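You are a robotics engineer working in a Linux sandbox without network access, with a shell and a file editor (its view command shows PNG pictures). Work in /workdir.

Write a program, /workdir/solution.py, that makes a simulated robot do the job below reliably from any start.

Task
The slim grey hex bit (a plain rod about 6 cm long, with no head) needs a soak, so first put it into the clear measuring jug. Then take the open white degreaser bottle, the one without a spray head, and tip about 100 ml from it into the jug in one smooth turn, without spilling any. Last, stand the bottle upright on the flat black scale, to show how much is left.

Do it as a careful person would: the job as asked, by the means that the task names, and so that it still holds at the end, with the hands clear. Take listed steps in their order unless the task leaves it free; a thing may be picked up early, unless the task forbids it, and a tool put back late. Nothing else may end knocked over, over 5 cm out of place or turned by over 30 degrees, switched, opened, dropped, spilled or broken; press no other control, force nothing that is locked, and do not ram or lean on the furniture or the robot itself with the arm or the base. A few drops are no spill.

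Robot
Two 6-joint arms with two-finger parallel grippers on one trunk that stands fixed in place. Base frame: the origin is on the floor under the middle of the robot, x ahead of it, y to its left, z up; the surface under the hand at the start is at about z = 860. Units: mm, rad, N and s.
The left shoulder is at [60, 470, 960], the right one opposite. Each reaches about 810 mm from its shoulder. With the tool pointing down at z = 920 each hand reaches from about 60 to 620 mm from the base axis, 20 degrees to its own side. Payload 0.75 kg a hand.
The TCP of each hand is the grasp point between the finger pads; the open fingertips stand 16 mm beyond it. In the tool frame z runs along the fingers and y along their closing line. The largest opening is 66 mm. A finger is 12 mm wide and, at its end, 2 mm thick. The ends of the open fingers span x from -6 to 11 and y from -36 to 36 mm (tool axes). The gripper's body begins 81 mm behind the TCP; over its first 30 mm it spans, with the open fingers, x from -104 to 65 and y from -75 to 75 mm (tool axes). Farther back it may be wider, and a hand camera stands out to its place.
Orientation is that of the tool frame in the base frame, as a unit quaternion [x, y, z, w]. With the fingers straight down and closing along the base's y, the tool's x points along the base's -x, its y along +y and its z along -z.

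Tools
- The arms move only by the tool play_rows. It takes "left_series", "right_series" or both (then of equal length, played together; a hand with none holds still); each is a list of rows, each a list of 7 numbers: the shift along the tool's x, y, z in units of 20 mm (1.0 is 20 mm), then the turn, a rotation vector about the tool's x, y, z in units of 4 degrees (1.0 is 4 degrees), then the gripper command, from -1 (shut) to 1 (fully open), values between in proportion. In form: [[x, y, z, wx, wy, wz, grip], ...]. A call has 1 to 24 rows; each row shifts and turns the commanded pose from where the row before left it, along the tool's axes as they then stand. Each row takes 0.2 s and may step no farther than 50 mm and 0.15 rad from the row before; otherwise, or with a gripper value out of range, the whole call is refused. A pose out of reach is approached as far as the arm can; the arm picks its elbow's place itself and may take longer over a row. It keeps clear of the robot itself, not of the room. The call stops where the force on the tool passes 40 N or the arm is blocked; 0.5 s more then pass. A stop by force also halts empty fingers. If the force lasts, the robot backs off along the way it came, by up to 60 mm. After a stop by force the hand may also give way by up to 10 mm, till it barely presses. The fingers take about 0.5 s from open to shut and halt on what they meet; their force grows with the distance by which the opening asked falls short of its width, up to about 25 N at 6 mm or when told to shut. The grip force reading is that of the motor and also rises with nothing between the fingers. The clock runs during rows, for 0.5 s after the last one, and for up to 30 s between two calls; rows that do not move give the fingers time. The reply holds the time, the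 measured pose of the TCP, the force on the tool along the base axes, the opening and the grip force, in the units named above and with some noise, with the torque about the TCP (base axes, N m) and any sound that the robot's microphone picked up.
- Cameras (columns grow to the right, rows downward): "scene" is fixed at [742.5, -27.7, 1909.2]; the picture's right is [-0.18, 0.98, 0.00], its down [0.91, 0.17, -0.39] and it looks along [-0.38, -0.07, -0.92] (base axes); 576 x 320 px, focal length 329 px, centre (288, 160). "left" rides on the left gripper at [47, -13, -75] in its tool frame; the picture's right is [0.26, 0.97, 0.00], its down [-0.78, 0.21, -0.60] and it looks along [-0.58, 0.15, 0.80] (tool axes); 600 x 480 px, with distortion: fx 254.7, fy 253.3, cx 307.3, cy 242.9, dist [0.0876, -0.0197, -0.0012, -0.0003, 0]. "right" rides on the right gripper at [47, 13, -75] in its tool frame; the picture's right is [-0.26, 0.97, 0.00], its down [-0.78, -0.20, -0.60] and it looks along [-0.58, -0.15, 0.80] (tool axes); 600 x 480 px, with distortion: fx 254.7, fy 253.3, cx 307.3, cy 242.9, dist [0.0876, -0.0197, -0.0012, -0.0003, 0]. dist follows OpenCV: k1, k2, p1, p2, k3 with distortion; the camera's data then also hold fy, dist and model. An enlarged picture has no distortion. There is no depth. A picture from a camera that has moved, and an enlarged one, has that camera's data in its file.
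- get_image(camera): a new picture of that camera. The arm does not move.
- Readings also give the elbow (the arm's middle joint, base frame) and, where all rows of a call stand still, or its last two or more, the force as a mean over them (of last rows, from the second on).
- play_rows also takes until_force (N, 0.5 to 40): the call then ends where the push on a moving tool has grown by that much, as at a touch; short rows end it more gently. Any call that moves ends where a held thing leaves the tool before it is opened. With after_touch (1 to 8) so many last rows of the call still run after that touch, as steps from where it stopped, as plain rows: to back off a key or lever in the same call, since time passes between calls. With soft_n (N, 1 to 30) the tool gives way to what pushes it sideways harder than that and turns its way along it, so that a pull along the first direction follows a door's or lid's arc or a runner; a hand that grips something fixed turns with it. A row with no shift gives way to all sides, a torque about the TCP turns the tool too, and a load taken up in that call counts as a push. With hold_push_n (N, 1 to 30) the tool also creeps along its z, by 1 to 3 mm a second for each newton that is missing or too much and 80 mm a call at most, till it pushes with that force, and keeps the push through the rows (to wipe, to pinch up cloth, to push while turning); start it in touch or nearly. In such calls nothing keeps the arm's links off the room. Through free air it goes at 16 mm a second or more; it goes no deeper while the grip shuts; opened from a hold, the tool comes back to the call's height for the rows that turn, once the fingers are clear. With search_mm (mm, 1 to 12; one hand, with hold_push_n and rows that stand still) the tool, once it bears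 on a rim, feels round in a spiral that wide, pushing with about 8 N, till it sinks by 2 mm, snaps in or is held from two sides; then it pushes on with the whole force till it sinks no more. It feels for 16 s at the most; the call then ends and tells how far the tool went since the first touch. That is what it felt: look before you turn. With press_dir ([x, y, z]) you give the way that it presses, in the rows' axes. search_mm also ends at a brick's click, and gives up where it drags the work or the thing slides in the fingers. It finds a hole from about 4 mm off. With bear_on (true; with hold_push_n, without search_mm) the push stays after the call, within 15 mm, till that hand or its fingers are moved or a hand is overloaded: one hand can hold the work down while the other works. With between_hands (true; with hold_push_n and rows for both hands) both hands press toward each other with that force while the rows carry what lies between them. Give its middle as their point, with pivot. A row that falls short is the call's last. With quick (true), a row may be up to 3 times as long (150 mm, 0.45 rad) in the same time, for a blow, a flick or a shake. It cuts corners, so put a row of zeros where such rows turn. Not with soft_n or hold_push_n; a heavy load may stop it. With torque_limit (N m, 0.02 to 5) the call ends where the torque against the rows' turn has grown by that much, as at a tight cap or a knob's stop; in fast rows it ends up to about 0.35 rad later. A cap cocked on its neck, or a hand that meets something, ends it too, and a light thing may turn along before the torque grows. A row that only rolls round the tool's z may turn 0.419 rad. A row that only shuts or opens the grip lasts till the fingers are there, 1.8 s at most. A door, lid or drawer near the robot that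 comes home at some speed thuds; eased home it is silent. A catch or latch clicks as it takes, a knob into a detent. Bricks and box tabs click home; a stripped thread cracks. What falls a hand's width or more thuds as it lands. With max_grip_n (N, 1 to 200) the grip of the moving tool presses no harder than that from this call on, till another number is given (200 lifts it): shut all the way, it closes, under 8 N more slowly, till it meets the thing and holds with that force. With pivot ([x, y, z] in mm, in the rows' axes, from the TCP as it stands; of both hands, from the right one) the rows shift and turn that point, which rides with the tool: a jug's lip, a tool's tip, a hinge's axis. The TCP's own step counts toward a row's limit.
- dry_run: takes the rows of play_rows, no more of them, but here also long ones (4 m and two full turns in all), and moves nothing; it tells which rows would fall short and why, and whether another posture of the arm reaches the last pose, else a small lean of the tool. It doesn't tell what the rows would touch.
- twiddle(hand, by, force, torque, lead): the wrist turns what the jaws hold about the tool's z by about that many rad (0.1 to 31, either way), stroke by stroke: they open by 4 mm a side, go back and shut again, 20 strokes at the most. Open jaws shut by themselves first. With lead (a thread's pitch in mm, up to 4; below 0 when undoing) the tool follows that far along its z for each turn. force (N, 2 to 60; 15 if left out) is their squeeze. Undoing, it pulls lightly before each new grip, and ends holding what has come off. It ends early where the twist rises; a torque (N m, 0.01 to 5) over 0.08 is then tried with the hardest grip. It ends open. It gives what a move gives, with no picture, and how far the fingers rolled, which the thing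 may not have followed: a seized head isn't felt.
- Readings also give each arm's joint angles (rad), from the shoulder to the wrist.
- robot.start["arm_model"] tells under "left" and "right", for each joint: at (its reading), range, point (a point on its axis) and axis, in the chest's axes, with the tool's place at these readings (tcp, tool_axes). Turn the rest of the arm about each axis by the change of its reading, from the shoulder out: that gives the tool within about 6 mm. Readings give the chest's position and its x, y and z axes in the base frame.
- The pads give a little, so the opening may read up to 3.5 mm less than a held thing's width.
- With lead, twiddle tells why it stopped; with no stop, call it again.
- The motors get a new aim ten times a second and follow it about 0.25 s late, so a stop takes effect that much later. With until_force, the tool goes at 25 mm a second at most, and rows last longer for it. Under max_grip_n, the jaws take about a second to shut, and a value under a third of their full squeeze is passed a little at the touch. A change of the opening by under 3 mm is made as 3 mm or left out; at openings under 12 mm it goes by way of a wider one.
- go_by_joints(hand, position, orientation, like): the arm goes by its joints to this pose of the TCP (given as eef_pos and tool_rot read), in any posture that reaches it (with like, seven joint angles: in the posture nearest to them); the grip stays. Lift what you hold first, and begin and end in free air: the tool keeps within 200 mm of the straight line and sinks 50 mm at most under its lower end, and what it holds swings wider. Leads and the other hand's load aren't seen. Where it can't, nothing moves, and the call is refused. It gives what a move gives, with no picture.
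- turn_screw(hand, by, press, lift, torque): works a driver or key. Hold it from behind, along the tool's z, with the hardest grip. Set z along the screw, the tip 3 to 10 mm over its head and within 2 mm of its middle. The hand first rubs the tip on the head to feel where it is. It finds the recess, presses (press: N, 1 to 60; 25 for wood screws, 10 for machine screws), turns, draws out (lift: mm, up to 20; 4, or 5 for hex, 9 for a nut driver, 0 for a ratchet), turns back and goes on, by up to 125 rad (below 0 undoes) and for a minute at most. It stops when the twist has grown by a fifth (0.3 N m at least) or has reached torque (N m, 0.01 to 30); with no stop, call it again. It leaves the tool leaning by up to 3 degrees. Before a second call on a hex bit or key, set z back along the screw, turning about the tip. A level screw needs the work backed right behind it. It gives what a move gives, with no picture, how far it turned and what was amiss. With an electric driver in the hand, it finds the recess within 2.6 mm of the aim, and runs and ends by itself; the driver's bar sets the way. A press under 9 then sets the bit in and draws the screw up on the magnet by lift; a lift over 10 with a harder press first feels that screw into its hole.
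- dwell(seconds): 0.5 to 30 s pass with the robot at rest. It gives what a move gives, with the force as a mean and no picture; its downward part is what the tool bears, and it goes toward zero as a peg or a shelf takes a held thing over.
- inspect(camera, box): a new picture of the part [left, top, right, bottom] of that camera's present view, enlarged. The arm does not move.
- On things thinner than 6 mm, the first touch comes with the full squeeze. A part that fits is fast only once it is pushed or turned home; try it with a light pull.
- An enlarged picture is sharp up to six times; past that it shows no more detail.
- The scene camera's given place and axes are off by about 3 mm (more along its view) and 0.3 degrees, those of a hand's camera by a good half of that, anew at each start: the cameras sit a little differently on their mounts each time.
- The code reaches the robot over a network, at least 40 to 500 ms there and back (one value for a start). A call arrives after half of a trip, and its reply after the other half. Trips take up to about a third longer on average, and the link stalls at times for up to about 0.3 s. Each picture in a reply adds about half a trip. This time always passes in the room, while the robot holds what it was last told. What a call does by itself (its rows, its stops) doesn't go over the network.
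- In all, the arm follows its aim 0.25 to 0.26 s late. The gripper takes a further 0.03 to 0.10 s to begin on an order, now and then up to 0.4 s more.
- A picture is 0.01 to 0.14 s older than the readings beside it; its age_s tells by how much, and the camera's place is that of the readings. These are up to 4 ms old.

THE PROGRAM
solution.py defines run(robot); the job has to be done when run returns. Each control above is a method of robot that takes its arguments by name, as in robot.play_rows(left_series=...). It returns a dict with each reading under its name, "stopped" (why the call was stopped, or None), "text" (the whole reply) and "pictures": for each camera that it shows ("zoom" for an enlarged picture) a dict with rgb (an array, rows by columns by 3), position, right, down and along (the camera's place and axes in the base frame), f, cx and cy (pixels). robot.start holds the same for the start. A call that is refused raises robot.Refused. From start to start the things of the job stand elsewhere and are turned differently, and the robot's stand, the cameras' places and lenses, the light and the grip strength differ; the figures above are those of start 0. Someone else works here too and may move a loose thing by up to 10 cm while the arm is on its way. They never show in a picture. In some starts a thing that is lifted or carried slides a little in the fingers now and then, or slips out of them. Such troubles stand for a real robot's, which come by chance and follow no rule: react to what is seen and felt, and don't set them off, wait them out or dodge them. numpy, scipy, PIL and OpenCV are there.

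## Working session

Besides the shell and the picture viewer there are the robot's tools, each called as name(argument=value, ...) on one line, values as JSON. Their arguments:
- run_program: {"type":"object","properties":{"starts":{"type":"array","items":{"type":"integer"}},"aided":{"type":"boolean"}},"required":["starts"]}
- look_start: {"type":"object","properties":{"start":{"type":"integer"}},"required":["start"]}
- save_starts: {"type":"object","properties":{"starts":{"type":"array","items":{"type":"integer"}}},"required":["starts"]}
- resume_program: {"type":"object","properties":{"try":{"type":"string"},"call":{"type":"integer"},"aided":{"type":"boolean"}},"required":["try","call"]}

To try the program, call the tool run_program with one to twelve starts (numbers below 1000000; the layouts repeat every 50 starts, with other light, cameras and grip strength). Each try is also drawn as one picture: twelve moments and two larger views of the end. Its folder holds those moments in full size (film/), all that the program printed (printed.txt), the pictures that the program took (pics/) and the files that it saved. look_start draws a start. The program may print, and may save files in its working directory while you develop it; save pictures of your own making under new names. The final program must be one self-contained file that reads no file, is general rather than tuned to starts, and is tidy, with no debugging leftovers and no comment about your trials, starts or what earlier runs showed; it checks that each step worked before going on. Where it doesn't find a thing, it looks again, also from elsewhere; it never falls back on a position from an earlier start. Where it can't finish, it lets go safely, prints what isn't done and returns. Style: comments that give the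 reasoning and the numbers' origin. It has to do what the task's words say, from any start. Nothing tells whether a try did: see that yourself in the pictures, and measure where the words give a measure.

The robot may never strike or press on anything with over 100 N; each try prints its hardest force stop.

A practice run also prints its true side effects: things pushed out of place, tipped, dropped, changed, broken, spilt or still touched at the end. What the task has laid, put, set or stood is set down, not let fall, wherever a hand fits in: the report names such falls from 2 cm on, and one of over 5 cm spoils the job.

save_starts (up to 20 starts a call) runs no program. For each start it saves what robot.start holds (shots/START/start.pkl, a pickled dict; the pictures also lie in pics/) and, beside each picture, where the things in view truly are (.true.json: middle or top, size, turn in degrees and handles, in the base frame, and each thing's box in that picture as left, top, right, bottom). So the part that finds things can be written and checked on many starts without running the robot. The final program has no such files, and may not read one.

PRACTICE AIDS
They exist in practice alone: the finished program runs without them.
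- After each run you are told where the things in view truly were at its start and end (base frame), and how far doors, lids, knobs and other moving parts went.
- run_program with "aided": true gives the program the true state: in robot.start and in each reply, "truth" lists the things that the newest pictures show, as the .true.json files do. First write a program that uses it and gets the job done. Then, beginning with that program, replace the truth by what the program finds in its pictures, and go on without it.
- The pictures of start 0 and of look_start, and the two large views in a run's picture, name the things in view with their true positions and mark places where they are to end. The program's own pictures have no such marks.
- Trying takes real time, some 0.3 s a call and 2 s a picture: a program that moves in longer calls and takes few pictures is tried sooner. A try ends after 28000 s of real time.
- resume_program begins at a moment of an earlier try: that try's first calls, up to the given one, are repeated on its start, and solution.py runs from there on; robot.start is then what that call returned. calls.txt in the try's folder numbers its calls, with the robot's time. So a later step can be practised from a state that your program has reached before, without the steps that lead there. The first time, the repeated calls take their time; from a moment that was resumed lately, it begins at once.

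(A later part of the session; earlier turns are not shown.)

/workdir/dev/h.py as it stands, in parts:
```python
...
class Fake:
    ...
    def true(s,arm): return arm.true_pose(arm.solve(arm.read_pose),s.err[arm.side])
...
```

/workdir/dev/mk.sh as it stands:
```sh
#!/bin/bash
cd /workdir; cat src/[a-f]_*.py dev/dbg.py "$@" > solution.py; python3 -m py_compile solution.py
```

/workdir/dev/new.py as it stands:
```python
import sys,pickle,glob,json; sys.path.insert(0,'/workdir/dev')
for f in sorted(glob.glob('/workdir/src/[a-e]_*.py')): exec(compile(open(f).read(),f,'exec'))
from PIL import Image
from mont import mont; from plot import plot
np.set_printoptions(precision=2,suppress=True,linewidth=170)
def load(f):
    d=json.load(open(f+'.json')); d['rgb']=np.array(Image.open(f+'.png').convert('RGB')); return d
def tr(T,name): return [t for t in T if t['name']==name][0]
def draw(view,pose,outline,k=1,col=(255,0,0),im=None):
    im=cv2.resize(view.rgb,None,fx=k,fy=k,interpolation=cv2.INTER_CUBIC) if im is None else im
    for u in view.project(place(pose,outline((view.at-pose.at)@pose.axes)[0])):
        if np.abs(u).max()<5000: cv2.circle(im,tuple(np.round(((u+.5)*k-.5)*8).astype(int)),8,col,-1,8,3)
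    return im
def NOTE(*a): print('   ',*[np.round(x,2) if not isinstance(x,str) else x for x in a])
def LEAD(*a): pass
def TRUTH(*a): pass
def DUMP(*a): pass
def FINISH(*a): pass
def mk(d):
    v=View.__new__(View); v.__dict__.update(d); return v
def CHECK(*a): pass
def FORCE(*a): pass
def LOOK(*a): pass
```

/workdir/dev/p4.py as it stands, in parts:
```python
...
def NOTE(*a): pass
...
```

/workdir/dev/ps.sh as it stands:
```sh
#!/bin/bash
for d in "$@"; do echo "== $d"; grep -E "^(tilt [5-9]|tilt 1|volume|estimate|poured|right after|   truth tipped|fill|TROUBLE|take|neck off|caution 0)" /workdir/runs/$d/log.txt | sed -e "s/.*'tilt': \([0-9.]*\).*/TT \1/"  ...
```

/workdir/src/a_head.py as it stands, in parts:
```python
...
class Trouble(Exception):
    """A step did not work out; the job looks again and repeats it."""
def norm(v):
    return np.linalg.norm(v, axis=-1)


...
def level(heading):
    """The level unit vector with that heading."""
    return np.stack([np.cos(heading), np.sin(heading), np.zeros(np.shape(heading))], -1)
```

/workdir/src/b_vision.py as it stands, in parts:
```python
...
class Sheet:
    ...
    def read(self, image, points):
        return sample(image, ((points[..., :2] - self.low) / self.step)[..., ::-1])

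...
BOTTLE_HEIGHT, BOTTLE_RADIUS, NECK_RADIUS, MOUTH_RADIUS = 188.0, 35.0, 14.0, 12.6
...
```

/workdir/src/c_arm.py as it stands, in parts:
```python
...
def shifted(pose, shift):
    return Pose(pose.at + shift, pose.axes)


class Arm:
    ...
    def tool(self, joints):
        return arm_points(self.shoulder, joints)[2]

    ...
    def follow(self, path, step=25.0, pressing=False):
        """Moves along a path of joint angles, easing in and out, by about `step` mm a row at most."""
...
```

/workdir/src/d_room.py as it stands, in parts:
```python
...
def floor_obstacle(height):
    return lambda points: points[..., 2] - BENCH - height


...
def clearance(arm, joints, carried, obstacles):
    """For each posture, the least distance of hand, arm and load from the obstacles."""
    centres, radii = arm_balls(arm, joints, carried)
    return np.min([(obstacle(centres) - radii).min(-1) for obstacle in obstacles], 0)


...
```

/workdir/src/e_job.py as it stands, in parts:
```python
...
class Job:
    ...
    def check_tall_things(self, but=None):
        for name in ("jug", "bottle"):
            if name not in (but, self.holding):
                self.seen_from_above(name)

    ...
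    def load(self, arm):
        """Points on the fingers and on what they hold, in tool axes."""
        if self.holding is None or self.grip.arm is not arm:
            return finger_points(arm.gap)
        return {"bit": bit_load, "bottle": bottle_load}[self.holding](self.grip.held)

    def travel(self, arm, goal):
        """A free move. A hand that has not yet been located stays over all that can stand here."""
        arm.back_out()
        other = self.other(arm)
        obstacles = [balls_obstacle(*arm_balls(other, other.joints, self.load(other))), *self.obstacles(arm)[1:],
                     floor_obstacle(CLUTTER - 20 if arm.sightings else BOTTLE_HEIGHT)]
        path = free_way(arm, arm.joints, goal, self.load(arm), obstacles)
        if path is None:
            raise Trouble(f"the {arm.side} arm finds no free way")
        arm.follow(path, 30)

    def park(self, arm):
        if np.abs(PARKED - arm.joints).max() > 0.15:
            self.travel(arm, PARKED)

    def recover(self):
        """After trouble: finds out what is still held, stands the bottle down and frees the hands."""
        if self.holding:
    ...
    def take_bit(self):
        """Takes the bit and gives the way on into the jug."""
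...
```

```bash
cd /workdir; f=$(find shots/3 -name '*scene*.true.json'); python3 -c "
import json,sys
T=json.load(open('$f'))
for t in (T if isinstance(T,list) else T['things']): print(t)
" | cut -c1-260
```

```text
{'name': 'long hex bit', 'centre': [306.0, 50.0, 865.0], 'size': [11.0, 10.0, 60.0], 'yaw': -90.0, 'tilt': 90, 'foot_top_z': [860.0, 870.0], 'box': [320, 167, 325, 184]}
{'name': 'jug', 'top': [297.0, 216.0, 864.0], 'size': [72.0, 72.0], 'yaw': -147.0}
{'name': 'degreaser bottle', 'centre': [313.0, -65.0, 954.0], 'size': [70.0, 70.0, 188.0], 'yaw': -136.0, 'tilt': 0, 'foot_top_z': [860.0, 1048.0], 'box': [278, 151, 301, 183]}
{'name': 'measuring jug', 'centre': [285.0, 208.0, 932.0], 'size': [173.0, 120.0, 145.0], 'yaw': -147.0, 'tilt': 0, 'foot_top_z': [860.0, 1005.0], 'handles': [[217.0, 164.0, 940.0]], 'box': [356, 142, 401, 194]}
{'name': 'kitchen scale pan', 'top': [588.0, 150.0, 878.0], 'size': [146.0, 140.0], 'yaw': -90.0}
{'name': 'paint brush', 'centre': [505.0, -460.0, 868.0], 'size': [185.0, 31.0, 17.0], 'yaw': -86.0, 'tilt': 0, 'foot_top_z': [860.0, 877.0], 'handles': [[501.0, -405.0, 868.0]], 'box': [135, 205, 193, 218]}
{'name': 'spare seat post', 'centre': [588.0, -554.0, 874.0], 'size': [289.0, 54.0, 27.0], 'yaw': -90.0, 'tilt': 0, 'foot_top_z': [860.0, 887.0], 'box': [82, 218, 174, 239]}
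{'name': 'bike bottle cap', 'centre': [700.0, -550.0, 1065.0], 'size': [60.0, 60.0, 48.0], 'yaw': -82.0, 'tilt': 0, 'foot_top_z': [1041.0, 1089.0], 'box': [72, 256, 99, 281]}
{'name': 'brake lever arm', 'centre': [474.0, 357.0, 867.0], 'moves': 'turns', 'axis': [0.01, -0.02, 1.0], 'pivot': [464.0, 405.0, 868.0], 'now': -0.0, 'shut_open': [0.0, 32.0], 'box': [395, 234, 425, 240]}
{'name': 'grease tin', 'centre': [535.0, -260.0, 871.0], 'size': [85.0, 85.0, 22.0], 'yaw': -90.0, 'tilt': 0, 'foot_top_z': [860.0, 882.0], 'box': [206, 215, 235, 244]}
{'name': 'brake lever screw', 'centre': [473.0, 419.0, 881.0], 'moves': 'turns', 'axis': [-0.01, 0.02, -1.0], 'pivot': [473.0, 419.0, 876.0], 'now': 0.0, 'shut_open': [-720.0, 760.0]}
{'name': 'brake lever', 'centre': [488.0, 423.0, 868.0], 'size': [67.0, 35.0, 16.0], 'yaw': -165.0, 'tilt': 1, 'foot_top_z': [860.0, 877.0], 'box': [424, 234, 440, 255]}
```

```bash
cd /workdir; cat > dev/q1.py <<'EOF'
import glob,re,json,numpy as np,sys
for d in sorted(glob.glob('/workdir/runs/'+sys.argv[1]+'*')):
    n=int(d.split('start')[1])%50
    try: log=open(d+'/log.txt').read()
    except: continue
    T=json.load(open(glob.glob(f'/workdir/shots/{n}/**/*scene*.true.json',recursive=True)[0]))
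    T=T if isinstance(T,list) else T.get('things',T)
    out=[]
    for key,name in(('jug','jug'),('bottle','degreaser bottle'),('bit','long hex bit'),('scale','kitchen scale pan')):
        t=[x for x in T if name==x['name']]
        if not t: continue
        t=t[0]; c=np.array(t.get('centre') or t.get('top'))[:2]
        ms=[np.array(m.split(),float)[:2] for m in re.findall(rf'^{key} \[([-0-9. ]*)\]',log,re.M)]
        out.append(f'{key} '+' '.join(f'{np.linalg.norm(m-c):.0f}' for m in ms[:4]))
    print(d[14:],' | '.join(out))
EOF
python3 dev/q1.py 02; cat dev/x30.py
```

```text
020_start19 jug 4 | bottle 246 4 | bit 4 | scale 14
020_start7 jug 4 | bottle 232 5 | bit 6 | scale 20
021_start0 jug 5 5 | bottle 209 4 163 160 | bit 6 7 220 | scale 16 16
021_start19 jug 4 4 4 | bottle 246 4 246 161 | bit 4 2 107 | scale 14 14
021_start4 jug 2 | bottle 233 4 365 | bit 4 7 123 | scale 16
021_start53 jug 7 | bottle 225 4 353 | bit 5 8 170 | scale 13
021_start6 jug 9 9 | bottle 251 9 250 206 | bit 10 11 263 | scale 16 16
021_start9 jug 6 6 | bottle 211 6 256 4 | bit 7 5 149 | scale 24 24
022_start123451 jug 9 | bottle 206 8 307 | bit 9 8 172 | scale 26
022_start310010 jug 2 2 2 2 | bottle 186 2 339 2 | bit 2 4 264 | scale 19 19 19 19
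022_start424212 jug 5 5 | bottle 233 2 234 512 | bit 3 5 216 | scale 15 15
022_start555505 jug 6 6 6 6 | bottle 348 6 348 9 | bit 6 5 212 | scale 20 20 20 17
022_start70002 jug 3 | bottle 304 4 320 | bit 5 6 258 | scale 16
022_start811 jug 6 6 5 | bottle 198 2 198 261 | bit 3 4 198 | scale 18 18 18
022_start9008 jug 5 | bottle 334 4 341 | bit 4 3 152 | scale 20
022_start999913 jug 7 9 | bottle 297 6 260 398 | bit 7 7 129 | scale 20 20
023_start4 jug 2 | bottle 233 4 | bit 4 | scale 16
028_start103 jug 2 2 | bottle 262 2 345 | bit 2 0 170 | scale 19
028_start150 jug 6 6 | bottle 315 8 254 | bit 8 9 210 | scale 16
028_start160 jug 3 3 4 4 | bottle 143 3 143 446 | bit 3 4 269 | scale 16 16 16 16
028_start164 jug 2 | bottle 267 2 224 | bit 3 2 202 | scale 20
028_start2 jug 4 | bottle 302 5 320 | bit 5 8 257 | scale 12
028_start218 jug 2 | bottle 303 2 260 | bit 2 3 160 | scale 18
028_start252 jug 4 | bottle 271 4 319 | bit 4 3 247 | scale 17
028_start267 jug 5 | bottle 195 4 267 | bit 5 4 212 | scale 20
NECK_GRIP_HEIGHT=174.0
def run(robot):
    job=Job(robot); job.survey()
    for arm in job.arms: job.calibrate(arm)
    job.bit_is_in=True
    start=job.starts()[0]
    HELD_GAPS['bottle']=(22,40)
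    job.take_bottle(start.hold,start.pose)
    arm=job.grip.arm
    print('gap',arm.gap,relative(arm.pose,job.held_pose()).at)
    job.hand_zoom(arm,job.look(arm),arm.pose.at,40)
    job.set_down(start.pose)
    FINISH(job)
```

```bash
cd /workdir; python3 - <<'EOF'
p='src/e_job.py'; s=open(p).read()
s=s.replace('''            raise Trouble(f"the {arm.side} arm finds no free way")
        arm.follow(path, 30)
''','''            raise Trouble(f"the {arm.side} arm finds no free way")
        # On the way down among the tall things, a look while none of them can have been moved into reach.
        halt = np.argmax(norm(arm.tool(path).at - arm.tool(goal).at) < 130)
        if halt > 5 and clearance(arm, goal, self.load(arm), [floor_obstacle(BOTTLE_HEIGHT)]) < 0:
            arm.follow(path[:halt + 1], 30)
            self.check_tall_things()
            path = path[halt:]
        arm.follow(path, 30)
''')
open(p,'w').write(s)
EOF
cat dev/h.py; cat dev/hh.sh
```

```text
# offline kinematic harness: python3 dev/h.py first last [disturb]
exec(open('/workdir/dev/new.py').read())
exec(open('/workdir/src/f_run.py').read())
import io,contextlib,traceback
ROWS,CL=pickle.load(open('/workdir/dev/layouts.pkl','rb'))
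LOGS=[]
def NOTE(*a): LOGS.append(a)
class Refused(Exception): pass
class Fake:
    Refused=Refused
    def __init__(s,seed):
        s.rng=r=np.random.default_rng(seed)
        if seed<20: bit,jug,yaw,bot=[np.array(v) for v in ROWS[seed]]
        else:
            bit=np.array([r.choice([306,356,406],p=[.4,.4,.2]),r.choice([-150,-100,-50,0,50],p=[.12,.08,.45,.2,.15])],float)
            while 1:
                jug=bit+[r.uniform(-50,75),r.uniform(85,260)]; yaw=r.uniform(-180,180); bot=bit+[r.uniform(-10,140),r.uniform(-210,-48)]
                if DIST and r.random()<1:
                    d=r.uniform(40,100)*level(r.uniform(0,7))[:2]; k=r.integers(3)
                    if k==0: jug=jug+d
                    if k==1: bot=bot+d
                    s.db=d if k==2 else 0*d
                else: s.db=np.zeros(2)
                b=standing(*(bit+s.db)); P=place(b,box_points((-30,-5,0),(30,5,10)))
                J=jug_obstacle(standing(*jug,np.radians(yaw)))
                if J(P+[0,0,30]).min()>20 and bottle_obstacle(standing(*bot))(P).min()>12 and J(place(standing(*bot),BOTTLE_SKIN)).min()>10 and min(jug[0]-50,bot[0]-35,b.at[0]-30)>bit[0]-95 and bot[0]<bit[0]+150 and jug[0]<bit[0]+100: break
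        s.base=bit
        s.T=dict(bit=standing(*(bit+getattr(s,'db',0))),jug=standing(*jug,np.radians(yaw)),bottle=standing(*bot),scale=standing(*(bit+[264,100])))
        s.start={'pictures':{'scene':None},'stopped':None,'t':0.}
        s.err={k:r.normal(size=9)*Arm.LIKELY_ERRORS*0.9 for k in('left','right')}
        s.gap={'left':66.,'right':66.}; s.held=None; s.cmd={}; s.rows=0; s.minc={}
        for side,y in(('left',470),('right',-470)): s.put(side,arm_points(np.array([60,y,960.]),PARKED)[2])
        s.start=dict(s.start)
    def put(s,side,p):
        s.start=dict(s.start); s.start[side+'_eef_pos']=p.at; s.start[side+'_tool_rot']=Rotation.from_matrix(p.axes).as_quat(); s.start[side+'_finger_gap']=s.gap[side]
        s.start[side+'_force']=0; s.start[side+'_grasp_force']=0
    def dwell(s,seconds): return s.start
    def true(s,arm): return arm.true_pose(arm.solve(arm.read_pose),s.err[arm.side])
    def play_rows(s,left_series=None,right_series=None,**o):
        side='left' if left_series else 'right'; arm=[a for a in s.job.arms if a.side==side][0]; other=s.job.other(arm)
        p=s.cmd.get(side) or arm.read_pose
        qs=[]
        for row in left_series or right_series:
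            assert norm(np.array(row[:3]))<=2.5 and norm(np.radians(row[3:6]))*4<=.15
            p=Pose(p.at+p.axes@np.array(row[:3])*20,p.axes@turn(np.radians(row[3:6])*4)); s.rows+=1; qs.append(arm.solve(p))
        s.cmd[side]=p; qs=np.array(qs); tp=arm.true_pose(qs,s.err[side]); q=arm.solve(tp)
        if (qs[:,2]<0.55).any() or (qs<JOINT_RANGE[0]-.09).any() or (qs>JOINT_RANGE[1]+.03).any(): LOGS.append(('RANGE',side,qs.min(0),qs.max(0)))
        load=s.job.load(arm)
        obs={'jug':jug_obstacle(s.T['jug'],hollow=True),'other':balls_obstacle(*arm_balls(other,other.joints,s.job.load(other)))}
        if not(s.held and s.held[0]=='bottle') and arm.way_out is None: obs['bottle']=bottle_obstacle(s.T['bottle'])
        if 'move_bottle' in (names:=[f.name for f in traceback.extract_stack()]) and 'set_down' in names or 'set_down' in names and 'back_out' not in names: obs={}
        for k,f in obs.items():
            c=clearance(arm,q,load,[f]).min(); s.minc[k]=min(s.minc.get(k,99),c)
            if c<8: LOGS.append(('CLOSE',k,int(c),[f.name for f in traceback.extract_stack() if f.name not in('play','play_rows','step_through','follow','run','work','<module>')][-3:]))
        g=(row[6]+1)*33; tp=Pose(tp.at[-1],tp.axes[-1])
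        if s.held and s.held[1]==side:
            n,_,h=s.held; s.T[n]=Pose(tp.at+tp.axes@h.at,tp.axes@h.axes)
            if g>5:
                at=s.T[n].at.copy(); at[2]=BENCH+(SCALE_TOP if n=='bottle' and norm((at-s.T['scale'].at)[:2])<70 else 0); s.T[n]=Pose(at,np.eye(3)); s.held=None
        elif g<5:
            for n,z in(('bit',0),('bottle',179)):
                if norm(s.T[n].at+z*UP-tp.at)<40:
                    T=s.T[n] if n=='bit' else Pose(s.T[n].at,about(2,heading_of(tp.axes[:,2]))); s.held=(n,side,relative(T,tp))
        if s.held and s.held[:2]==('bottle',side):
            fl=BENCH+(SCALE_TOP if norm((s.T['bottle'].at-s.T['scale'].at)[:2])<70 else 0)-2; d=fl-s.T['bottle'].at[2]
            if d>0: p=shifted(p,d*UP); s.T['bottle']=shifted(s.T['bottle'],d*UP)
        if s.held and s.held[0]=='bottle' and s.T['bottle'].axes[2,2]>.9 and s.T['bottle'].at[0]<s.base[0]-102+10: LOGS.append(('OFF',))
        s.gap[side]={'bit':9.8,'bottle':27.5}[s.held[0]] if s.held and s.held[1]==side else g
        s.put(side,p); s.start['t']+=.2*len(qs)+.5
        return s.start
class FakeView:
    at=np.zeros(3)
    def box_round(s,*a): return None
class FakeMap:
    def __init__(m,R):
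        m.sheet=Sheet(*BENCH_AREA,2); xy=m.sheet.xy-R.base; w=xy[...,0]>-97
        for k,v in CL.items():
            if k not in('long hex bit','degreaser bottle','measuring jug'):
                w&=~np.all(np.abs((xy-v[:2])@about(2,np.radians(v[6]))[:2,:2])<np.array(v[3:5])/2+4,-1)
        w&=~np.all(np.abs(xy-[264,100])<SCALE_HALF+4,-1); w&=xy[...,0]<300
        w&=norm(m.sheet.xy-R.T['jug'].at[:2])>75
        b=R.T['bottle'].at[:2]
        for t in np.linspace(0,.2,8): w&=norm(m.sheet.xy-(b+t*(b-[742,-28])))>40
        m.wood=w; m.near_edge=R.base[0]-99
View=lambda p:FakeView()
def survey(s):
    for a in s.arms: s.park(a)
    s.map=FakeMap(s.robot)
    for k,v in s.robot.T.items():
        if k!=s.holding: s.things[k]=shifted(v,np.r_[s.robot.rng.normal(size=2)*.7,0])
def look(s,arm):
    arm.sightings.append(0); arm.errors=s.robot.err[arm.side]+s.robot.rng.normal(size=9)*Arm.LIKELY_ERRORS*.06; return FakeView()
def measure_bottle(s,arm,view,guess):
    r=relative(s.robot.T['bottle'],s.robot.true(arm)); p=arm.pose
    if s.holding: return Pose(p.at+p.axes@r.at+s.robot.rng.normal(size=3)*.4,turn(s.robot.rng.normal(size=3)*.005)@p.axes@r.axes)
    return Pose(p.at+p.axes@r.at+s.robot.rng.normal(size=3)*.4,guess.axes)
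Job.survey=survey; Job.look=look; Job.measure_bottle=measure_bottle
for n in'check_tall_things confirm hand_zoom scene_zoom check_scale_under_hand zoom'.split(): setattr(Job,n,lambda s,*a,**k:None)
Job.seen_from_above=lambda s,n:True; Job.time_of=lambda s,g:.5
Arm.view=lambda s,p:None
def read_fill(*a): return 240
def read_jug(*a):
    R.vol+=8*(R.T['bottle'].axes[2,2]<.5); return 50+R.vol if R.T['bottle'].axes[2,2]<.5 else 119*(R.vol>0)
def find_bit(*a,**k): return R.T['bit']
def find_bottle(*a,**k): return R.T['bottle']
def fit_edges(v,o,p,*a,**k): return p,1.
def free_of_fingers(*a): pass
time.sleep=lambda t:None
_init=Job.__init__
def init(s,robot):
    _init(s,robot); robot.job=s
    for a in s.arms: a.lead*=0
Job.__init__=init
DIST=len(sys.argv)>3 and sys.argv[3]=='d'
if __name__=='__main__':
  for seed in range(int(sys.argv[1]),int(sys.argv[2])):
    LOGS.clear(); R=Fake(seed); R.vol=0; T0=dict(R.T); t0=time.time(); out=io.StringIO()
    with contextlib.redirect_stdout(out):
        try: run(R)
        except Exception: print(traceback.format_exc())
    L=out.getvalue().strip().split('\n'); tr_=list(dict.fromkeys(l.split(': ',1)[1] if l.startswith('Attempt') else l for l in L[:-1]))
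    print(seed,'OK ' if L[-1].startswith('Done') else 'FAIL',f"{time.time()-t0:.0f}s t{R.start['t']:.0f}",*[f"{k[:3]}{T0[k].at[:2].round().astype(int)}" for k in('bit','jug','bottle')],int(np.degrees(heading_of(T0['jug'].axes[:,0]))),
          ' '.join(f"{a[1][0]}{a[2]:.0f}{'p' if a[3] else ''}" if a[0]=='take bottle' else 'POUR' if a[0]=='pour' else f'c{a[1]}' for a in LOGS if a[0] in('take bottle','pour') or a[0]=='caution' and a[1]<1),min([a[1:] for a in LOGS if a[0]=='CLOSE'],key=lambda a:a[1],default={}),{a[0] for a in LOGS if a[0] in('RANGE','OFF')} or '',len(L)-1 or '',tr_ or '',flush=True)
#!/bin/bash
cd /workdir; export OMP_NUM_THREADS=1 OPENBLAS_NUM_THREADS=1; (timeout 570 python3 dev/h.py $1 $2 > /tmp/h0.txt 2>&1 &  timeout 570 python3 dev/h.py $3 $4 d > /tmp/h1.txt 2>&1; wait); for f in /tmp/h0.txt /tmp/h1.txt; do echo $f $(wc -l < $f) $(grep -c FAIL $f); grep -v "{}   $" $f | cut -c1-250; done
```

```bash
cd /workdir; cat > dev/x31.py <<'EOF'

# dev only: the believed places are shifted once at each stage, as if the thing had been moved
RNG={}; DONE=set()
def displace(job,tag,name):
    if tag in DONE: return
    DONE.add(tag); rng=RNG.setdefault(0,np.random.default_rng(int(abs(job.robot.start['left_eef_pos'][0])*10)))
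    for _ in range(200):
        d=rng.uniform(25,100)*level(rng.uniform(0,7)); p=shifted(job.things[name],d)
        others=[(n,q) for n,q in job.things.items() if n!=name and n!=job.holding and not(n=='bit' and job.bit_is_in)]
        R={'bit':35,'jug':75,'bottle':40,'scale':110}
        if p.at[0]-R[name]*.7>job.map.near_edge and all(norm((p.at-q.at)[:2])>R[name]+R[n] for n,q in others): break
    job.things[name]=p; print('SHIFT',tag,name,d.round()); NOTE('SHIFT',tag,name,d)
def before(method,tag,name):
    f=getattr(Job,method)
    def g(self,*a,**k): displace(self,tag,name); return f(self,*a,**k)
    setattr(Job,method,g)
before('take_bit',1,'bit'); before('measure_fill',3,'bottle'); before('stand_bottle_on_scale',6,'scale')
_put=Job.put_bit_in_jug
def put(self):
    if 1 in DONE and 2 not in DONE:
        self.take_bit(); displace(self,2,'jug')
    _put(self)
Job.put_bit_in_jug=put
_pour=Job.pour
def pour(self):
    if 4 not in DONE: displace(self,4,'bottle')
    else: displace(self,5,'jug')
    _pour(self)
Job.pour=pour
EOF
bash dev/mk.sh dev/x31.py && bash dev/hh.sh 0 30 200 220
```

```text
/tmp/h0.txt 30 0
18 OK  6s t254 bit[356 -50] jug[424  88] bot[ 473 -148] -92 r-25 POUR r-25 POUR l-18p {}  1 ['the bottle has slid in the fingers']
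/tmp/h1.txt 20 0
```

run_program(starts=[305,412,1014,1066], aided=true)

```text
start 305: the program ran to its end; ended at 460 s after 357 calls; force stops 0; side effects: none; picture: runs/029_start305/film.png
truly, at the start (base frame, mm): long hex bit middle [306.0, -50.0, 865.0], turned -90.0 degrees; jug top [309.0, 153.0, 864.0], turned -39.0 degrees; degreaser bottle middle [332.0, -141.0, 954.0], turned 120.0 degrees; measuring jug middle [320.0, 144.0, 932.0], turned -39.0 degrees; kitchen scale pan top [588.0, 50.0, 878.0], turned -90.0 degrees; stem bolt middle [549.0, 433.0, 905.0], turned to 0.0 degrees (shut -720.0, open 760.0); paint brush middle [505.0, -560.0, 868.0], turned -86.0 degrees; handlebar stem middle [536.0, 494.0, 880.0], turned -78.0 degrees; brake lever middle [488.0, 323.0, 868.0], turned -165.0 degrees; grease tin middle [535.0, -360.0, 871.0], turned -90.0 degrees; brake lever arm middle [474.0, 257.0, 867.0], turned to -0.0 degrees (shut 0.0, open 32.0); sponge middle [300.0, 800.0, 876.0]; spare crank arm middle [621.0, 464.0, 870.0], turned -96.0 degrees; crank bolt middle [629.0, 545.0, 880.0], turned to 0.0 degrees (shut -720.0, open 760.0); spare seat post middle [588.0, -654.0, 874.0], turned -90.0 degrees; sanding block middle [550.0, -240.0, 875.0], turned 0.0 degrees
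truly, at the end (base frame, mm): jug top [309.0, 153.0, 864.0], turned -39.0 degrees; degreaser bottle middle [588.0, 51.0, 972.0], turned -171.0 degrees; measuring jug middle [320.0, 144.0, 932.0], turned -39.0 degrees; handlebar stem middle [536.0, 494.0, 880.0], turned -78.0 degrees; paint brush middle [505.0, -560.0, 868.0], turned -86.0 degrees; brake lever middle [488.0, 323.0, 868.0], turned -165.0 degrees; grease tin middle [535.0, -360.0, 871.0], turned -90.0 degrees; brake lever arm middle [474.0, 257.0, 867.0], turned to -0.0 degrees (shut 0.0, open 32.0); sponge middle [300.0, 800.0, 876.0]; spare crank arm middle [621.0, 464.0, 870.0], turned -96.0 degrees; sanding block middle [550.0, -240.0, 875.0], turned 0.0 degrees; rag drawer middle [391.0, -510.0, 734.0], slid to 0.0 (shut 0.0, open 340.0)
truly, parts that move: stem bolt turns from -720 (shut) to 760 (open) degrees: 0 at the start, 0 to 0 on the way, 0 at the end; brake lever arm turns from 0 (shut) to 32 (open) degrees: -0 at the start, -0 to -0 on the way, -0 at the end; crank bolt turns from -720 (shut) to 760 (open) degrees: 0 at the start, 0 to 0 on the way, 0 at the end; brake lever screw turns from -720 (shut) to 760 (open) degrees: 0 at the start, 0 to 0 on the way, 0 at the end; rack clamp bolt turns from -720 (shut) to 760 (open) degrees: 0 at the start, 0 to 0 on the way, 0 at the end; kitchen scale tare button slides from 0 (shut) to 2 (open) mm: -0 at the start, -0 to -0 on the way, -0 at the end; rear lamp button slides from 0 (shut) to 2 (open) mm: -0 at the start, -0 to -0 on the way, -0 at the end; front lamp button slides from 0 (shut) to 2 (open) mm: -0 at the start, -0 to -0 on the way, -0 at the end
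SHIFT 1 bit [-31.  82.   0.]
Attempt 1: the bit is no longer where it was
SHIFT 2 jug [80. 19.  0.]
Attempt 2: the jug is no longer where it was
SHIFT 3 bottle [45. -9.  0.]
Attempt 3: the bottle is no longer where it was
SHIFT 4 bottle [-37.  -7.   0.]
Attempt 4: the bottle is no longer where it was
SHIFT 5 jug [31. -6.  0.]
Attempt 5: the jug is no longer where it was
SHIFT 6 scale [25. 34.  0.]
Attempt 6: the scale is no longer where it was
Done, with 90 ml in the jug.

start 412: the program ran to its end; ended at 504 s after 346 calls; force stops 0; side effects: none; picture: runs/029_start412/film.png
truly, at the start (base frame, mm): long hex bit middle [356.0, -50.0, 865.0], turned -90.0 degrees; jug top [336.0, 168.0, 864.0], turned 100.0 degrees; degreaser bottle middle [353.0, -175.0, 954.0], turned -20.0 degrees; measuring jug middle [333.0, 182.0, 932.0], turned 100.0 degrees; kitchen scale pan top [638.0, 50.0, 878.0], turned -90.0 degrees; paint brush middle [555.0, -560.0, 868.0], turned -86.0 degrees; brake lever arm middle [524.0, 257.0, 867.0], turned to -0.0 degrees (shut 0.0, open 32.0); grease tin middle [585.0, -360.0, 871.0], turned -90.0 degrees; brake lever screw middle [523.0, 319.0, 881.0], turned to 0.0 degrees (shut -720.0, open 760.0); brake lever middle [538.0, 323.0, 868.0], turned -165.0 degrees; rag drawer middle [441.0, -510.0, 734.0], slid to 0.0 (shut 0.0, open 340.0)
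truly, at the end (base frame, mm): jug top [336.0, 168.0, 864.0], turned 100.0 degrees; degreaser bottle middle [621.0, 60.0, 972.0], turned 52.0 degrees; measuring jug middle [333.0, 182.0, 932.0], turned 100.0 degrees; paint brush middle [555.0, -560.0, 868.0], turned -86.0 degrees; handlebar stem middle [586.0, 494.0, 880.0], turned -78.0 degrees; brake lever middle [538.0, 323.0, 868.0], turned -165.0 degrees; grease tin middle [585.0, -360.0, 871.0], turned -90.0 degrees; brake lever arm middle [524.0, 257.0, 867.0], turned to -0.0 degrees (shut 0.0, open 32.0)
truly, parts that move: brake lever arm turns from 0 (shut) to 32 (open) degrees: -0 at the start, -0 to -0 on the way, -0 at the end; brake lever screw turns from -720 (shut) to 760 (open) degrees: 0 at the start, 0 to 0 on the way, 0 at the end; rag drawer slides from 0 (shut) to 340 (open) mm: 0 at the start, 0 to 0 on the way, 0 at the end; stem bolt turns from -720 (shut) to 760 (open) degrees: 0 at the start, 0 to 0 on the way, 0 at the end; kitchen scale tare button slides from 0 (shut) to 2 (open) mm: -0 at the start, -0 to -0 on the way, -0 at the end; rack clamp bolt turns from -720 (shut) to 760 (open) degrees: 0 at the start, 0 to 0 on the way, 0 at the end; front lamp button slides from 0 (shut) to 2 (open) mm: -0 at the start, -0 to -0 on the way, -0 at the end; rear lamp button slides from 0 (shut) to 2 (open) mm: -0 at the start, -0 to -0 on the way, -0 at the end
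SHIFT 1 bit [-32. -44.   0.]
Attempt 1: the bit is no longer where it was
SHIFT 2 jug [ 34. -41.   0.]
Attempt 2: the jug is no longer where it was
SHIFT 3 bottle [ 28. -83.   0.]
Attempt 3: the bottle is not to be seen
SHIFT 4 bottle [-47.  42.   0.]
Attempt 4: the bottle is no longer where it was
SHIFT 5 jug [48. 23.  0.]
Attempt 5: the jug is no longer where it was
SHIFT 6 scale [ 6. 69.  0.]
Attempt 6: the scale is no longer where it was
Done, with 98 ml in the jug.

start 1014: the program ran to its end; ended at 524 s after 375 calls; force stops 0; side effects: none; picture: runs/029_start1014/film.png
truly, at the start (base frame, mm): long hex bit middle [306.0, -150.0, 865.0], turned -90.0 degrees; jug top [310.0, 45.0, 864.0], turned -18.0 degrees; degreaser bottle middle [422.0, -200.0, 954.0], turned -156.0 degrees; measuring jug middle [324.0, 40.0, 932.0], turned -18.0 degrees; kitchen scale pan top [588.0, -50.0, 878.0], turned -90.0 degrees; sponge middle [300.0, 700.0, 876.0]; handlebar stem middle [536.0, 394.0, 880.0], turned -78.0 degrees; stem bolt middle [549.0, 333.0, 905.0], turned to 0.0 degrees (shut -720.0, open 760.0); kitchen scale tare button middle [484.0, -105.0, 879.0], slid to -0.0 (shut 0.0, open 2.0); greasy sprocket middle [540.0, 600.0, 863.0], turned -90.0 degrees; brake lever screw middle [473.0, 219.0, 881.0], turned to 0.0 degrees (shut -720.0, open 760.0); cleaning brush middle [545.0, -240.0, 877.0], turned -5.0 degrees; brake lever middle [488.0, 223.0, 868.0], turned -165.0 degrees; crank bolt middle [629.0, 444.0, 880.0], turned to 0.0 degrees (shut -720.0, open 760.0); spare crank arm middle [621.0, 363.0, 870.0], turned -96.0 degrees; sanding block middle [550.0, -340.0, 875.0], turned 0.0 degrees
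truly, at the end (base frame, mm): long hex bit middle [307.0, 30.0, 869.0], turned -30.0 degrees; jug top [310.0, 45.0, 864.0], turned -18.0 degrees; degreaser bottle middle [590.0, -51.0, 972.0], turned -161.0 degrees; measuring jug middle [324.0, 40.0, 932.0], turned -18.0 degrees; kitchen scale pan top [588.0, -50.0, 878.0], turned -90.0 degrees; sponge middle [300.0, 700.0, 876.0]; handlebar stem middle [536.0, 394.0, 880.0], turned -78.0 degrees; grease tin middle [535.0, -460.0, 871.0], turned -90.0 degrees; paint brush middle [505.0, -660.0, 868.0], turned -86.0 degrees; greasy sprocket middle [540.0, 600.0, 863.0], turned -90.0 degrees; sanding block middle [550.0, -340.0, 875.0], turned 0.0 degrees; brake lever middle [488.0, 223.0, 868.0], turned -165.0 degrees; spare crank arm middle [621.0, 363.0, 870.0], turned -96.0 degrees; cleaning brush middle [545.0, -240.0, 877.0], turned -5.0 degrees
truly, parts that move: stem bolt turns from -720 (shut) to 760 (open) degrees: 0 at the start, 0 to 0 on the way, 0 at the end; kitchen scale tare button slides from 0 (shut) to 2 (open) mm: -0 at the start, -0 to -0 on the way, -0 at the end; brake lever screw turns from -720 (shut) to 760 (open) degrees: 0 at the start, 0 to 0 on the way, 0 at the end; crank bolt turns from -720 (shut) to 760 (open) degrees: 0 at the start, 0 to 0 on the way, 0 at the end; brake lever arm turns from 0 (shut) to 32 (open) degrees: -0 at the start, -0 to -0 on the way, -0 at the end; rack clamp bolt turns from -720 (shut) to 760 (open) degrees: 0 at the start, 0 to 0 on the way, 0 at the end; front lamp button slides from 0 (shut) to 2 (open) mm: -0 at the start, -0 to -0 on the way, -0 at the end; rear lamp button slides from 0 (shut) to 2 (open) mm: -0 at the start, -0 to -0 on the way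, -0 at the end
SHIFT 1 bit [70. 54.  0.]
Attempt 1: the bit is not to be seen
SHIFT 2 jug [-31. -52.   0.]
Attempt 2: the jug is no longer where it was
Attempt 3: the bottle is no longer where it was
Attempt 4: the jug is not to be seen
Attempt 5: the jug is not to be seen
Attempt 6: the bit is not to be seen in the jug
SHIFT 3 bottle [17. 41.  0.]
Attempt 7: the bottle is no longer where it was
Attempt 8: the bottle is no longer where it was
SHIFT 4 bottle [ 40. -18.   0.]
Attempt 9: the bottle is no longer where it was
SHIFT 5 jug [87. 25.  0.]
Attempt 10: the jug is no longer where it was
SHIFT 6 scale [-21. -51.   0.]
Attempt 11: the scale is no longer where it was
Done, with 107 ml in the jug.

start 1066: the program ran to its end; ended at 446 s after 347 calls; force stops 0; side effects: none; picture: runs/029_start1066/film.png
truly, at the start (base frame, mm): long hex bit middle [356.0, -50.0, 865.0], turned -90.0 degrees; jug top [334.0, 140.0, 864.0], turned 71.0 degrees; degreaser bottle middle [372.0, -177.0, 954.0], turned -76.0 degrees; measuring jug middle [339.0, 154.0, 932.0], turned 71.0 degrees; kitchen scale pan top [638.0, 50.0, 878.0], turned -90.0 degrees; stem bolt middle [599.0, 433.0, 905.0], turned to 0.0 degrees (shut -720.0, open 760.0); paint brush middle [555.0, -560.0, 868.0], turned -86.0 degrees; brake lever middle [538.0, 323.0, 868.0], turned -165.0 degrees; handlebar stem middle [586.0, 494.0, 880.0], turned -78.0 degrees; grease tin middle [585.0, -360.0, 871.0], turned -90.0 degrees; brake lever arm middle [524.0, 257.0, 867.0], turned to -0.0 degrees (shut 0.0, open 32.0); sponge middle [350.0, 800.0, 876.0]; rag drawer middle [441.0, -510.0, 734.0], slid to 0.0 (shut 0.0, open 340.0)
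truly, at the end (base frame, mm): jug top [334.0, 140.0, 864.0], turned 71.0 degrees; degreaser bottle middle [624.0, 62.0, 972.0], turned -2.0 degrees; measuring jug middle [339.0, 154.0, 932.0], turned 71.0 degrees; paint brush middle [555.0, -560.0, 868.0], turned -86.0 degrees; handlebar stem middle [586.0, 494.0, 880.0], turned -78.0 degrees; brake lever middle [538.0, 323.0, 868.0], turned -165.0 degrees; grease tin middle [585.0, -360.0, 871.0], turned -90.0 degrees; brake lever arm middle [524.0, 257.0, 867.0], turned to -0.0 degrees (shut 0.0, open 32.0); sponge middle [350.0, 800.0, 876.0]
truly, parts that move: stem bolt turns from -720 (shut) to 760 (open) degrees: 0 at the start, 0 to 0 on the way, 0 at the end; brake lever arm turns from 0 (shut) to 32 (open) degrees: -0 at the start, -0 to -0 on the way, -0 at the end; rag drawer slides from 0 (shut) to 340 (open) mm: 0 at the start, 0 to 0 on the way, 0 at the end; brake lever screw turns from -720 (shut) to 760 (open) degrees: 0 at the start, 0 to 0 on the way, 0 at the end; kitchen scale tare button slides from 0 (shut) to 2 (open) mm: -0 at the start, -0 to -0 on the way, -0 at the end; rack clamp bolt turns from -720 (shut) to 760 (open) degrees: 0 at the start, 0 to 0 on the way, 0 at the end; front lamp button slides from 0 (shut) to 2 (open) mm: -0 at the start, -0 to -0 on the way, -0 at the end; rear lamp button slides from 0 (shut) to 2 (open) mm: -0 at the start, -0 to -0 on the way, -0 at the end
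SHIFT 1 bit [29. 14.  0.]
Attempt 1: the bit is no longer where it was
SHIFT 2 jug [ 16. -52.   0.]
Attempt 2: the jug is no longer where it was
SHIFT 3 bottle [ 79. -36.   0.]
Attempt 3: the bottle is no longer where it was
SHIFT 4 bottle [-86.  13.   0.]
Attempt 4: the bottle is no longer where it was
SHIFT 5 jug [ 83. -44.   0.]
Attempt 5: the jug is no longer where it was
SHIFT 6 scale [23. 16.  0.]
Attempt 6: the scale is no longer where it was
Done, with 110 ml in the jug.
```

```bash
cd /workdir; grep -v -E "^   lead|^line|^   truth" runs/029_start1014/log.txt | sed -n 1,140p | cut -c1-150
```

```text
bit [ 308 -145] [0.7  0.41 0.38]
jug [310.29  48.39 860.  ] 1.03 0.77
scale [571.87 -43.71 860.  ] 0.96 0.5
bottle [478.35 -93.9  878.  ] [0.24 0.27 0.37]
bottle [ 424.37 -195.3   860.  ] [0.93 0.36 0.23]
mount [-0.31 -0.07 -1.38] 1.0
look left [-1.68  3.09 -0.53] [-1.29 -0.6  -1.45]
look left [-0.5   1.53  1.64] [ 0.56 -0.14  0.4 ]
mount [-0.42 -0.05  1.18] 1.0
look right [ 1.22 -0.89 -0.1 ] [ 3.19  2.65 -0.96]
look right [1.61 1.24 2.24] [ 0.54  0.13 -0.28]
SHIFT 1 bit [70.44 54.18  0.  ]
caution 1.0
bit grip right [ 0.61  0.27 -0.74] [-0.68 -0.3  -0.67]
in place [-0.36 -0.24 -0.11] 0.53 0.72
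in place [ 0.08 -0.05  0.17] 0.88 0.94
look right [1.5  0.62 0.81] [ 0.32 -0.47  0.6 ]
in place [-0.39 -0.29 -0.11] 0.53 0.72
in place [ 0.09 -0.03  0.17] 0.89 0.94
bit [ 312.44 -145.82] [0.41 0.1  0.1 ]
bit [ 277.44 -200.82] [0.35 0.33 0.21]
TROUBLE Trouble('the bit is not to be seen')
bit [ 308 -145] [0.71 0.41 0.38]
jug [310.34  48.41 860.  ] 1.03 0.76
scale [571.87 -43.73 860.  ] 0.96 0.5
bottle [639.56   6.93 878.  ] [0.35 0.32 0.43]
bottle [ 424.42 -195.31  860.  ] [0.93 0.37 0.2 ]
caution 1.0
bit grip right [ 0.67 -0.   -0.74] [-0.74  0.   -0.67]
in place [-0.44 -0.32 -0.15] 0.52 0.72
in place [ 0.03 -0.02  0.17] 0.89 0.94
look right [ 0.35 -0.21  2.52] [-0.01  0.4  -0.01]
in place [-0.52 -0.12 -0.15] 0.53 0.71
in place [ 0.03 -0.03  0.17] 0.87 0.94
bit [ 309. -147.] [0.6  0.17 0.12]
bit gap 9.9 [-0.1  -0.26 -0.  ] [-1.6 -1.8  9.9]
SHIFT 2 jug [-30.65 -51.56   0.  ]
caution 1.0
in place [-1.17 -1.01  0.02] 0.19 -0.01
jug [310.01  48.05 860.  ] 1.02 0.74
TROUBLE Trouble('the jug is no longer where it was')
jug [310.23  48.29 860.  ] 1.03 0.77
scale [571.89 -43.75 860.  ] 0.96 0.5
bottle [486.76 -52.29 878.  ] [0.53 0.35 0.44]
caution 1.0
in place [-0.66 -0.04 -0.19] 0.61 0.71
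in place [ 0.59  0.6  -0.  ] 0.31 0.22
bottle [483.81 -53.37 878.  ] [0.37 0.31 0.31]
bottle [ 424.38 -195.35  860.  ] [0.91 0.35 0.29]
TROUBLE Trouble('the bottle is no longer where it was')
jug [310.19  48.27 860.  ] 1.03 0.75
scale [571.87 -45.48 860.  ] 0.96 0.5
bottle [482.93 -90.76 878.  ] [0.24 0.2  0.33]
bottle [ 424.39 -195.3   860.  ] [0.93 0.36 0.22]
caution 1.0
in place [-0.37 -0.04 -0.13] 0.56 0.7
in place [ 0.   -0.03  0.18] 0.91 0.94
look right [ 1.28 -0.07  0.97] [-0.13  0.31 -0.02]
in place [ 0.07 -0.03  0.18] 0.89 0.93
in place [1.61 0.35 0.62] 0.48 0.32
jug [311.78  50.54 860.  ] 0.45 0.4
in place [ 0.12 -0.65 -0.04] 0.32 0.31
jug [312.36  45.64 860.  ] 0.46 0.29
TROUBLE Trouble('the jug is not to be seen')
jug [310.26  48.22 860.  ] 1.03 0.76
scale [571.88 -43.74 860.  ] 0.96 0.5
bottle [482.25 -91.01 878.  ] [0.35 0.34 0.38]
bottle [ 424.42 -195.32  860.  ] [0.93 0.39 0.38]
caution 1.0
in place [-0.44 -0.07 -0.15] 0.56 0.7
in place [ 0.04 -0.03  0.16] 0.91 0.93
look right [ 0.71 -0.02  0.03] [-0.    0.16  0.  ]
in place [ 0.04 -0.04  0.17] 0.88 0.94
in place [-0.07 -0.17 -0.06] 0.3 0.23
jug [311.91  50.47 860.  ] 0.44 0.37
in place [-0.25 -0.42  0.01] 0.39 0.32
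jug [312.25  48.14 860.  ] 0.5 0.37
TROUBLE Trouble('the jug is not to be seen')
jug [309.96  48.31 860.  ] 1.03 0.76
scale [571.85 -45.42 860.  ] 0.96 0.5
bottle [480.83 -90.84 878.  ] [0.29 0.28 0.43]
bottle [ 424.39 -195.31  860.  ] [0.93 0.35 0.18]
caution 1.0
in place [-0.04 -0.05 -0.11] 0.56 0.72
in place [ 0.05 -0.01  0.17] 0.9 0.94
look right [ 0.59 -0.   -0.1 ] [0.01 0.13 0.  ]
in place [ 0.06 -0.04  0.17] 0.87 0.94
in place [0.01 0.01 0.05] 0.28 0.22
jug [311.66  50.67 860.  ] 0.47 0.39
in place [-0.27 -0.17 -0.04] 0.41 0.32
jug [312.18  46.05 860.  ] 0.53 0.37
look right [ 0.84 -1.32  0.91] [ 0.01  0.23 -0.  ]
bit [311.96  38.31] [0.36 0.11 0.06]
TROUBLE Trouble('the bit is not to be seen in the jug')
bit [307  34] [0.49 0.41 0.38]
jug [310.79  48.21 860.  ] 1.02 0.77
scale [571.89 -43.74 860.  ] 0.96 0.5
bottle [478.45 -93.   878.  ] [0.29 0.3  0.31]
bottle [ 424.4  -195.31  860.  ] [0.93 0.39 0.38]
look left [ 0.22 -0.87 -1.09] [-0.14  0.16  0.13]
bit [606 177] [0.36 0.34 0.34]
look right [ 0.07 -0.6  -1.26] [-0.11  0.17 -0.15]
bit [ 502 -457] [0.45 0.43 0.35]
look left [1.5  0.54 0.13] [-0.13  0.21 -0.05]
bit [311  33] [0.67 0.6  0.46]
SHIFT 3 bottle [17.18 40.78  0.  ]
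look right [-0.56  0.02 -1.7 ] [-0.29  0.33  0.18]
in place [-0.95 -0.52 -0.11] 0.54 0.73
in place [0.45 0.51 0.06] 0.14 0.1
bottle [ 479.97 -115.74  878.  ] [0.15 0.27]
bottle [ 424.89 -193.28  860.  ] [0.84 0.14 0.11]
TROUBLE Trouble('the bottle is no longer where it was')
jug [310.22  47.95 860.  ] 1.02 0.78
scale [571.89 -43.72 860.  ] 0.96 0.5
bottle [483.86 -50.68 878.  ] [0.53 0.32 0.41]
look right [-0.69 -1.18 -0.95] [ 0.04  0.25 -0.04]
in place [-0.42 -0.11 -0.1 ] 0.53 0.72
in place [-0.32  0.47 -0.02] 0.13 0.13
bottle [475.66 -41.92 878.  ] [0.2  0.37 0.3 ]
bottle [ 425.42 -154.63  860.  ] [0.15 0.22 0.22]
in place [ 2.59  0.43 -0.04] 0.3 0.23
bottle [ 442.31 -173.48  878.  ] [0.21 0.28 0.15]
bottle [ 424.47 -195.41  860.  ] [0.89 0.32]
TROUBLE Trouble('the bottle is no longer where it was')
jug [310.05  47.95 860.  ] 1.02 0.78
scale [571.86 -43.72 860.  ] 0.96 0.5
bottle [483.23 -50.22 878.  ] [0.44 0.28 0.36]
bottle [ 424.43 -195.32  860.  ] [0.93 0.38 0.24]
look right [ 1.21 -2.31 -3.21] [0.14 0.54 0.19]
in place [-0.42 -0.18 -0.13] 0.54 0.72
in place [1.83 0.91 1.37] 0.72 0.92
bottle fit [1.53 1.21 1.33] [-0.17  0.09] [0.99]
fill 65.0 0.06 [103.5   5.5]
SHIFT 4 bottle [ 40.44 -18.45   0.  ]
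caution 1.0
take bottle right -25.0 0.0 [ 464.87 -213.77  860.  ]
look right [-0.91 -0.11  1.1 ] [0.06 0.34 0.03]
in place [-0.26 -0.27 -0.12] 0.52 0.72
in place [ 0.1  -0.56 -0.06] 0.2 0.0
bottle [694.15 -10.65 878.  ] [0.08 0.12 0.13]
```

```bash
cd /workdir; bash dev/ps.sh $(cd runs; ls -d 029_*) | grep -E "tilt" | cut -c1-700; cat dev/disp.py; python3 dev/disp.py $(cd runs; ls -d 029_*)
```

```text
   take right -25.0 0.0 | neck off 0.92 11.77 27.0 | tilt 95.1 94.75 | (53/34) 73 TT 94 | (64/33) 75 (69/30) 59 (65/26) 61 (64/23) 71 (67/21) 73 (70/20) 76 (73/18) 79 (77/17) 80 (79/16) 84 (82/15) 86 (85/14) 88 (88/13) 91 (90/13) 91 (92/12) 92 (94/11) 94 (96/11) lag 0.17 due 0.05 poured 106.59 | 
   take right -25.0 0.0 | neck off -0.44 12.25 27.7 | tilt 95.0 94.07 | (47/31) 60 TT 94 | (51/28) 53 (50/24) 76 (61/24) 71 (65/22) 72 (68/20) 74 (71/19) 78 (74/17) 86 (79/16) 84 (82/15) 89 (86/14) 87 (88/13) 91 (90/13) 94 (93/12) 95 (95/11) lag 0.18 due 0.13 poured 109.95 | take left -62.0 0.2 | 
   take left 18.0 0.0 | neck off -1.67 12.85 27.0 | tilt 95.0 94.97 | (55/36) 57 TT 94 | (52/31) 42 (45/26) 52 (47/24) 47 (47/22) 58 (50/21) 55 (52/20) 64 (56/19) 63 (58/18) 64 (60/17) 67 (63/17) 71 (66/16) 73 (68/15) 72 (70/15) 77 (73/14) 81 (76/14) 78 (78/13) 81 (79/13) 82 (81/12) 86 (84/12) 84 (85/11) 88 (87/11) 85 (88/10) 92 (90/10) 90 (91/10) 94 (93/9) 91 (94/9) 94 (96/9) 95 (97/9) lag 0.12 due 0.05 poured 89.66 | take left -62.0 0.0 | 
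   take left 18.0 0.0 | neck off -2.28 11.65 27.8 | tilt 95.1 95.13 | (59/34) 59 TT 95 | (59/28) 61 (62/24) 71 (69/21) 77 (76/19) 82 (82/18) 88 (88/16) 94 (94/15) lag 0.25 due 0.13 poured 97.73 | take left -62.0 0.2 | 
exec(open('/workdir/dev/new.py').read())
ims=[]
for d in sys.argv[1:]:
    try: im=np.array(Image.open(f'runs/{d}/display.png'))
    except Exception: im=np.zeros((320,576,3),np.uint8)
    im=cv2.resize(im,(360,200)); cv2.putText(im,d,(4,18),0,.6,(255,0,0),2); ims.append(im)
mont(ims,4,scale=1)
```

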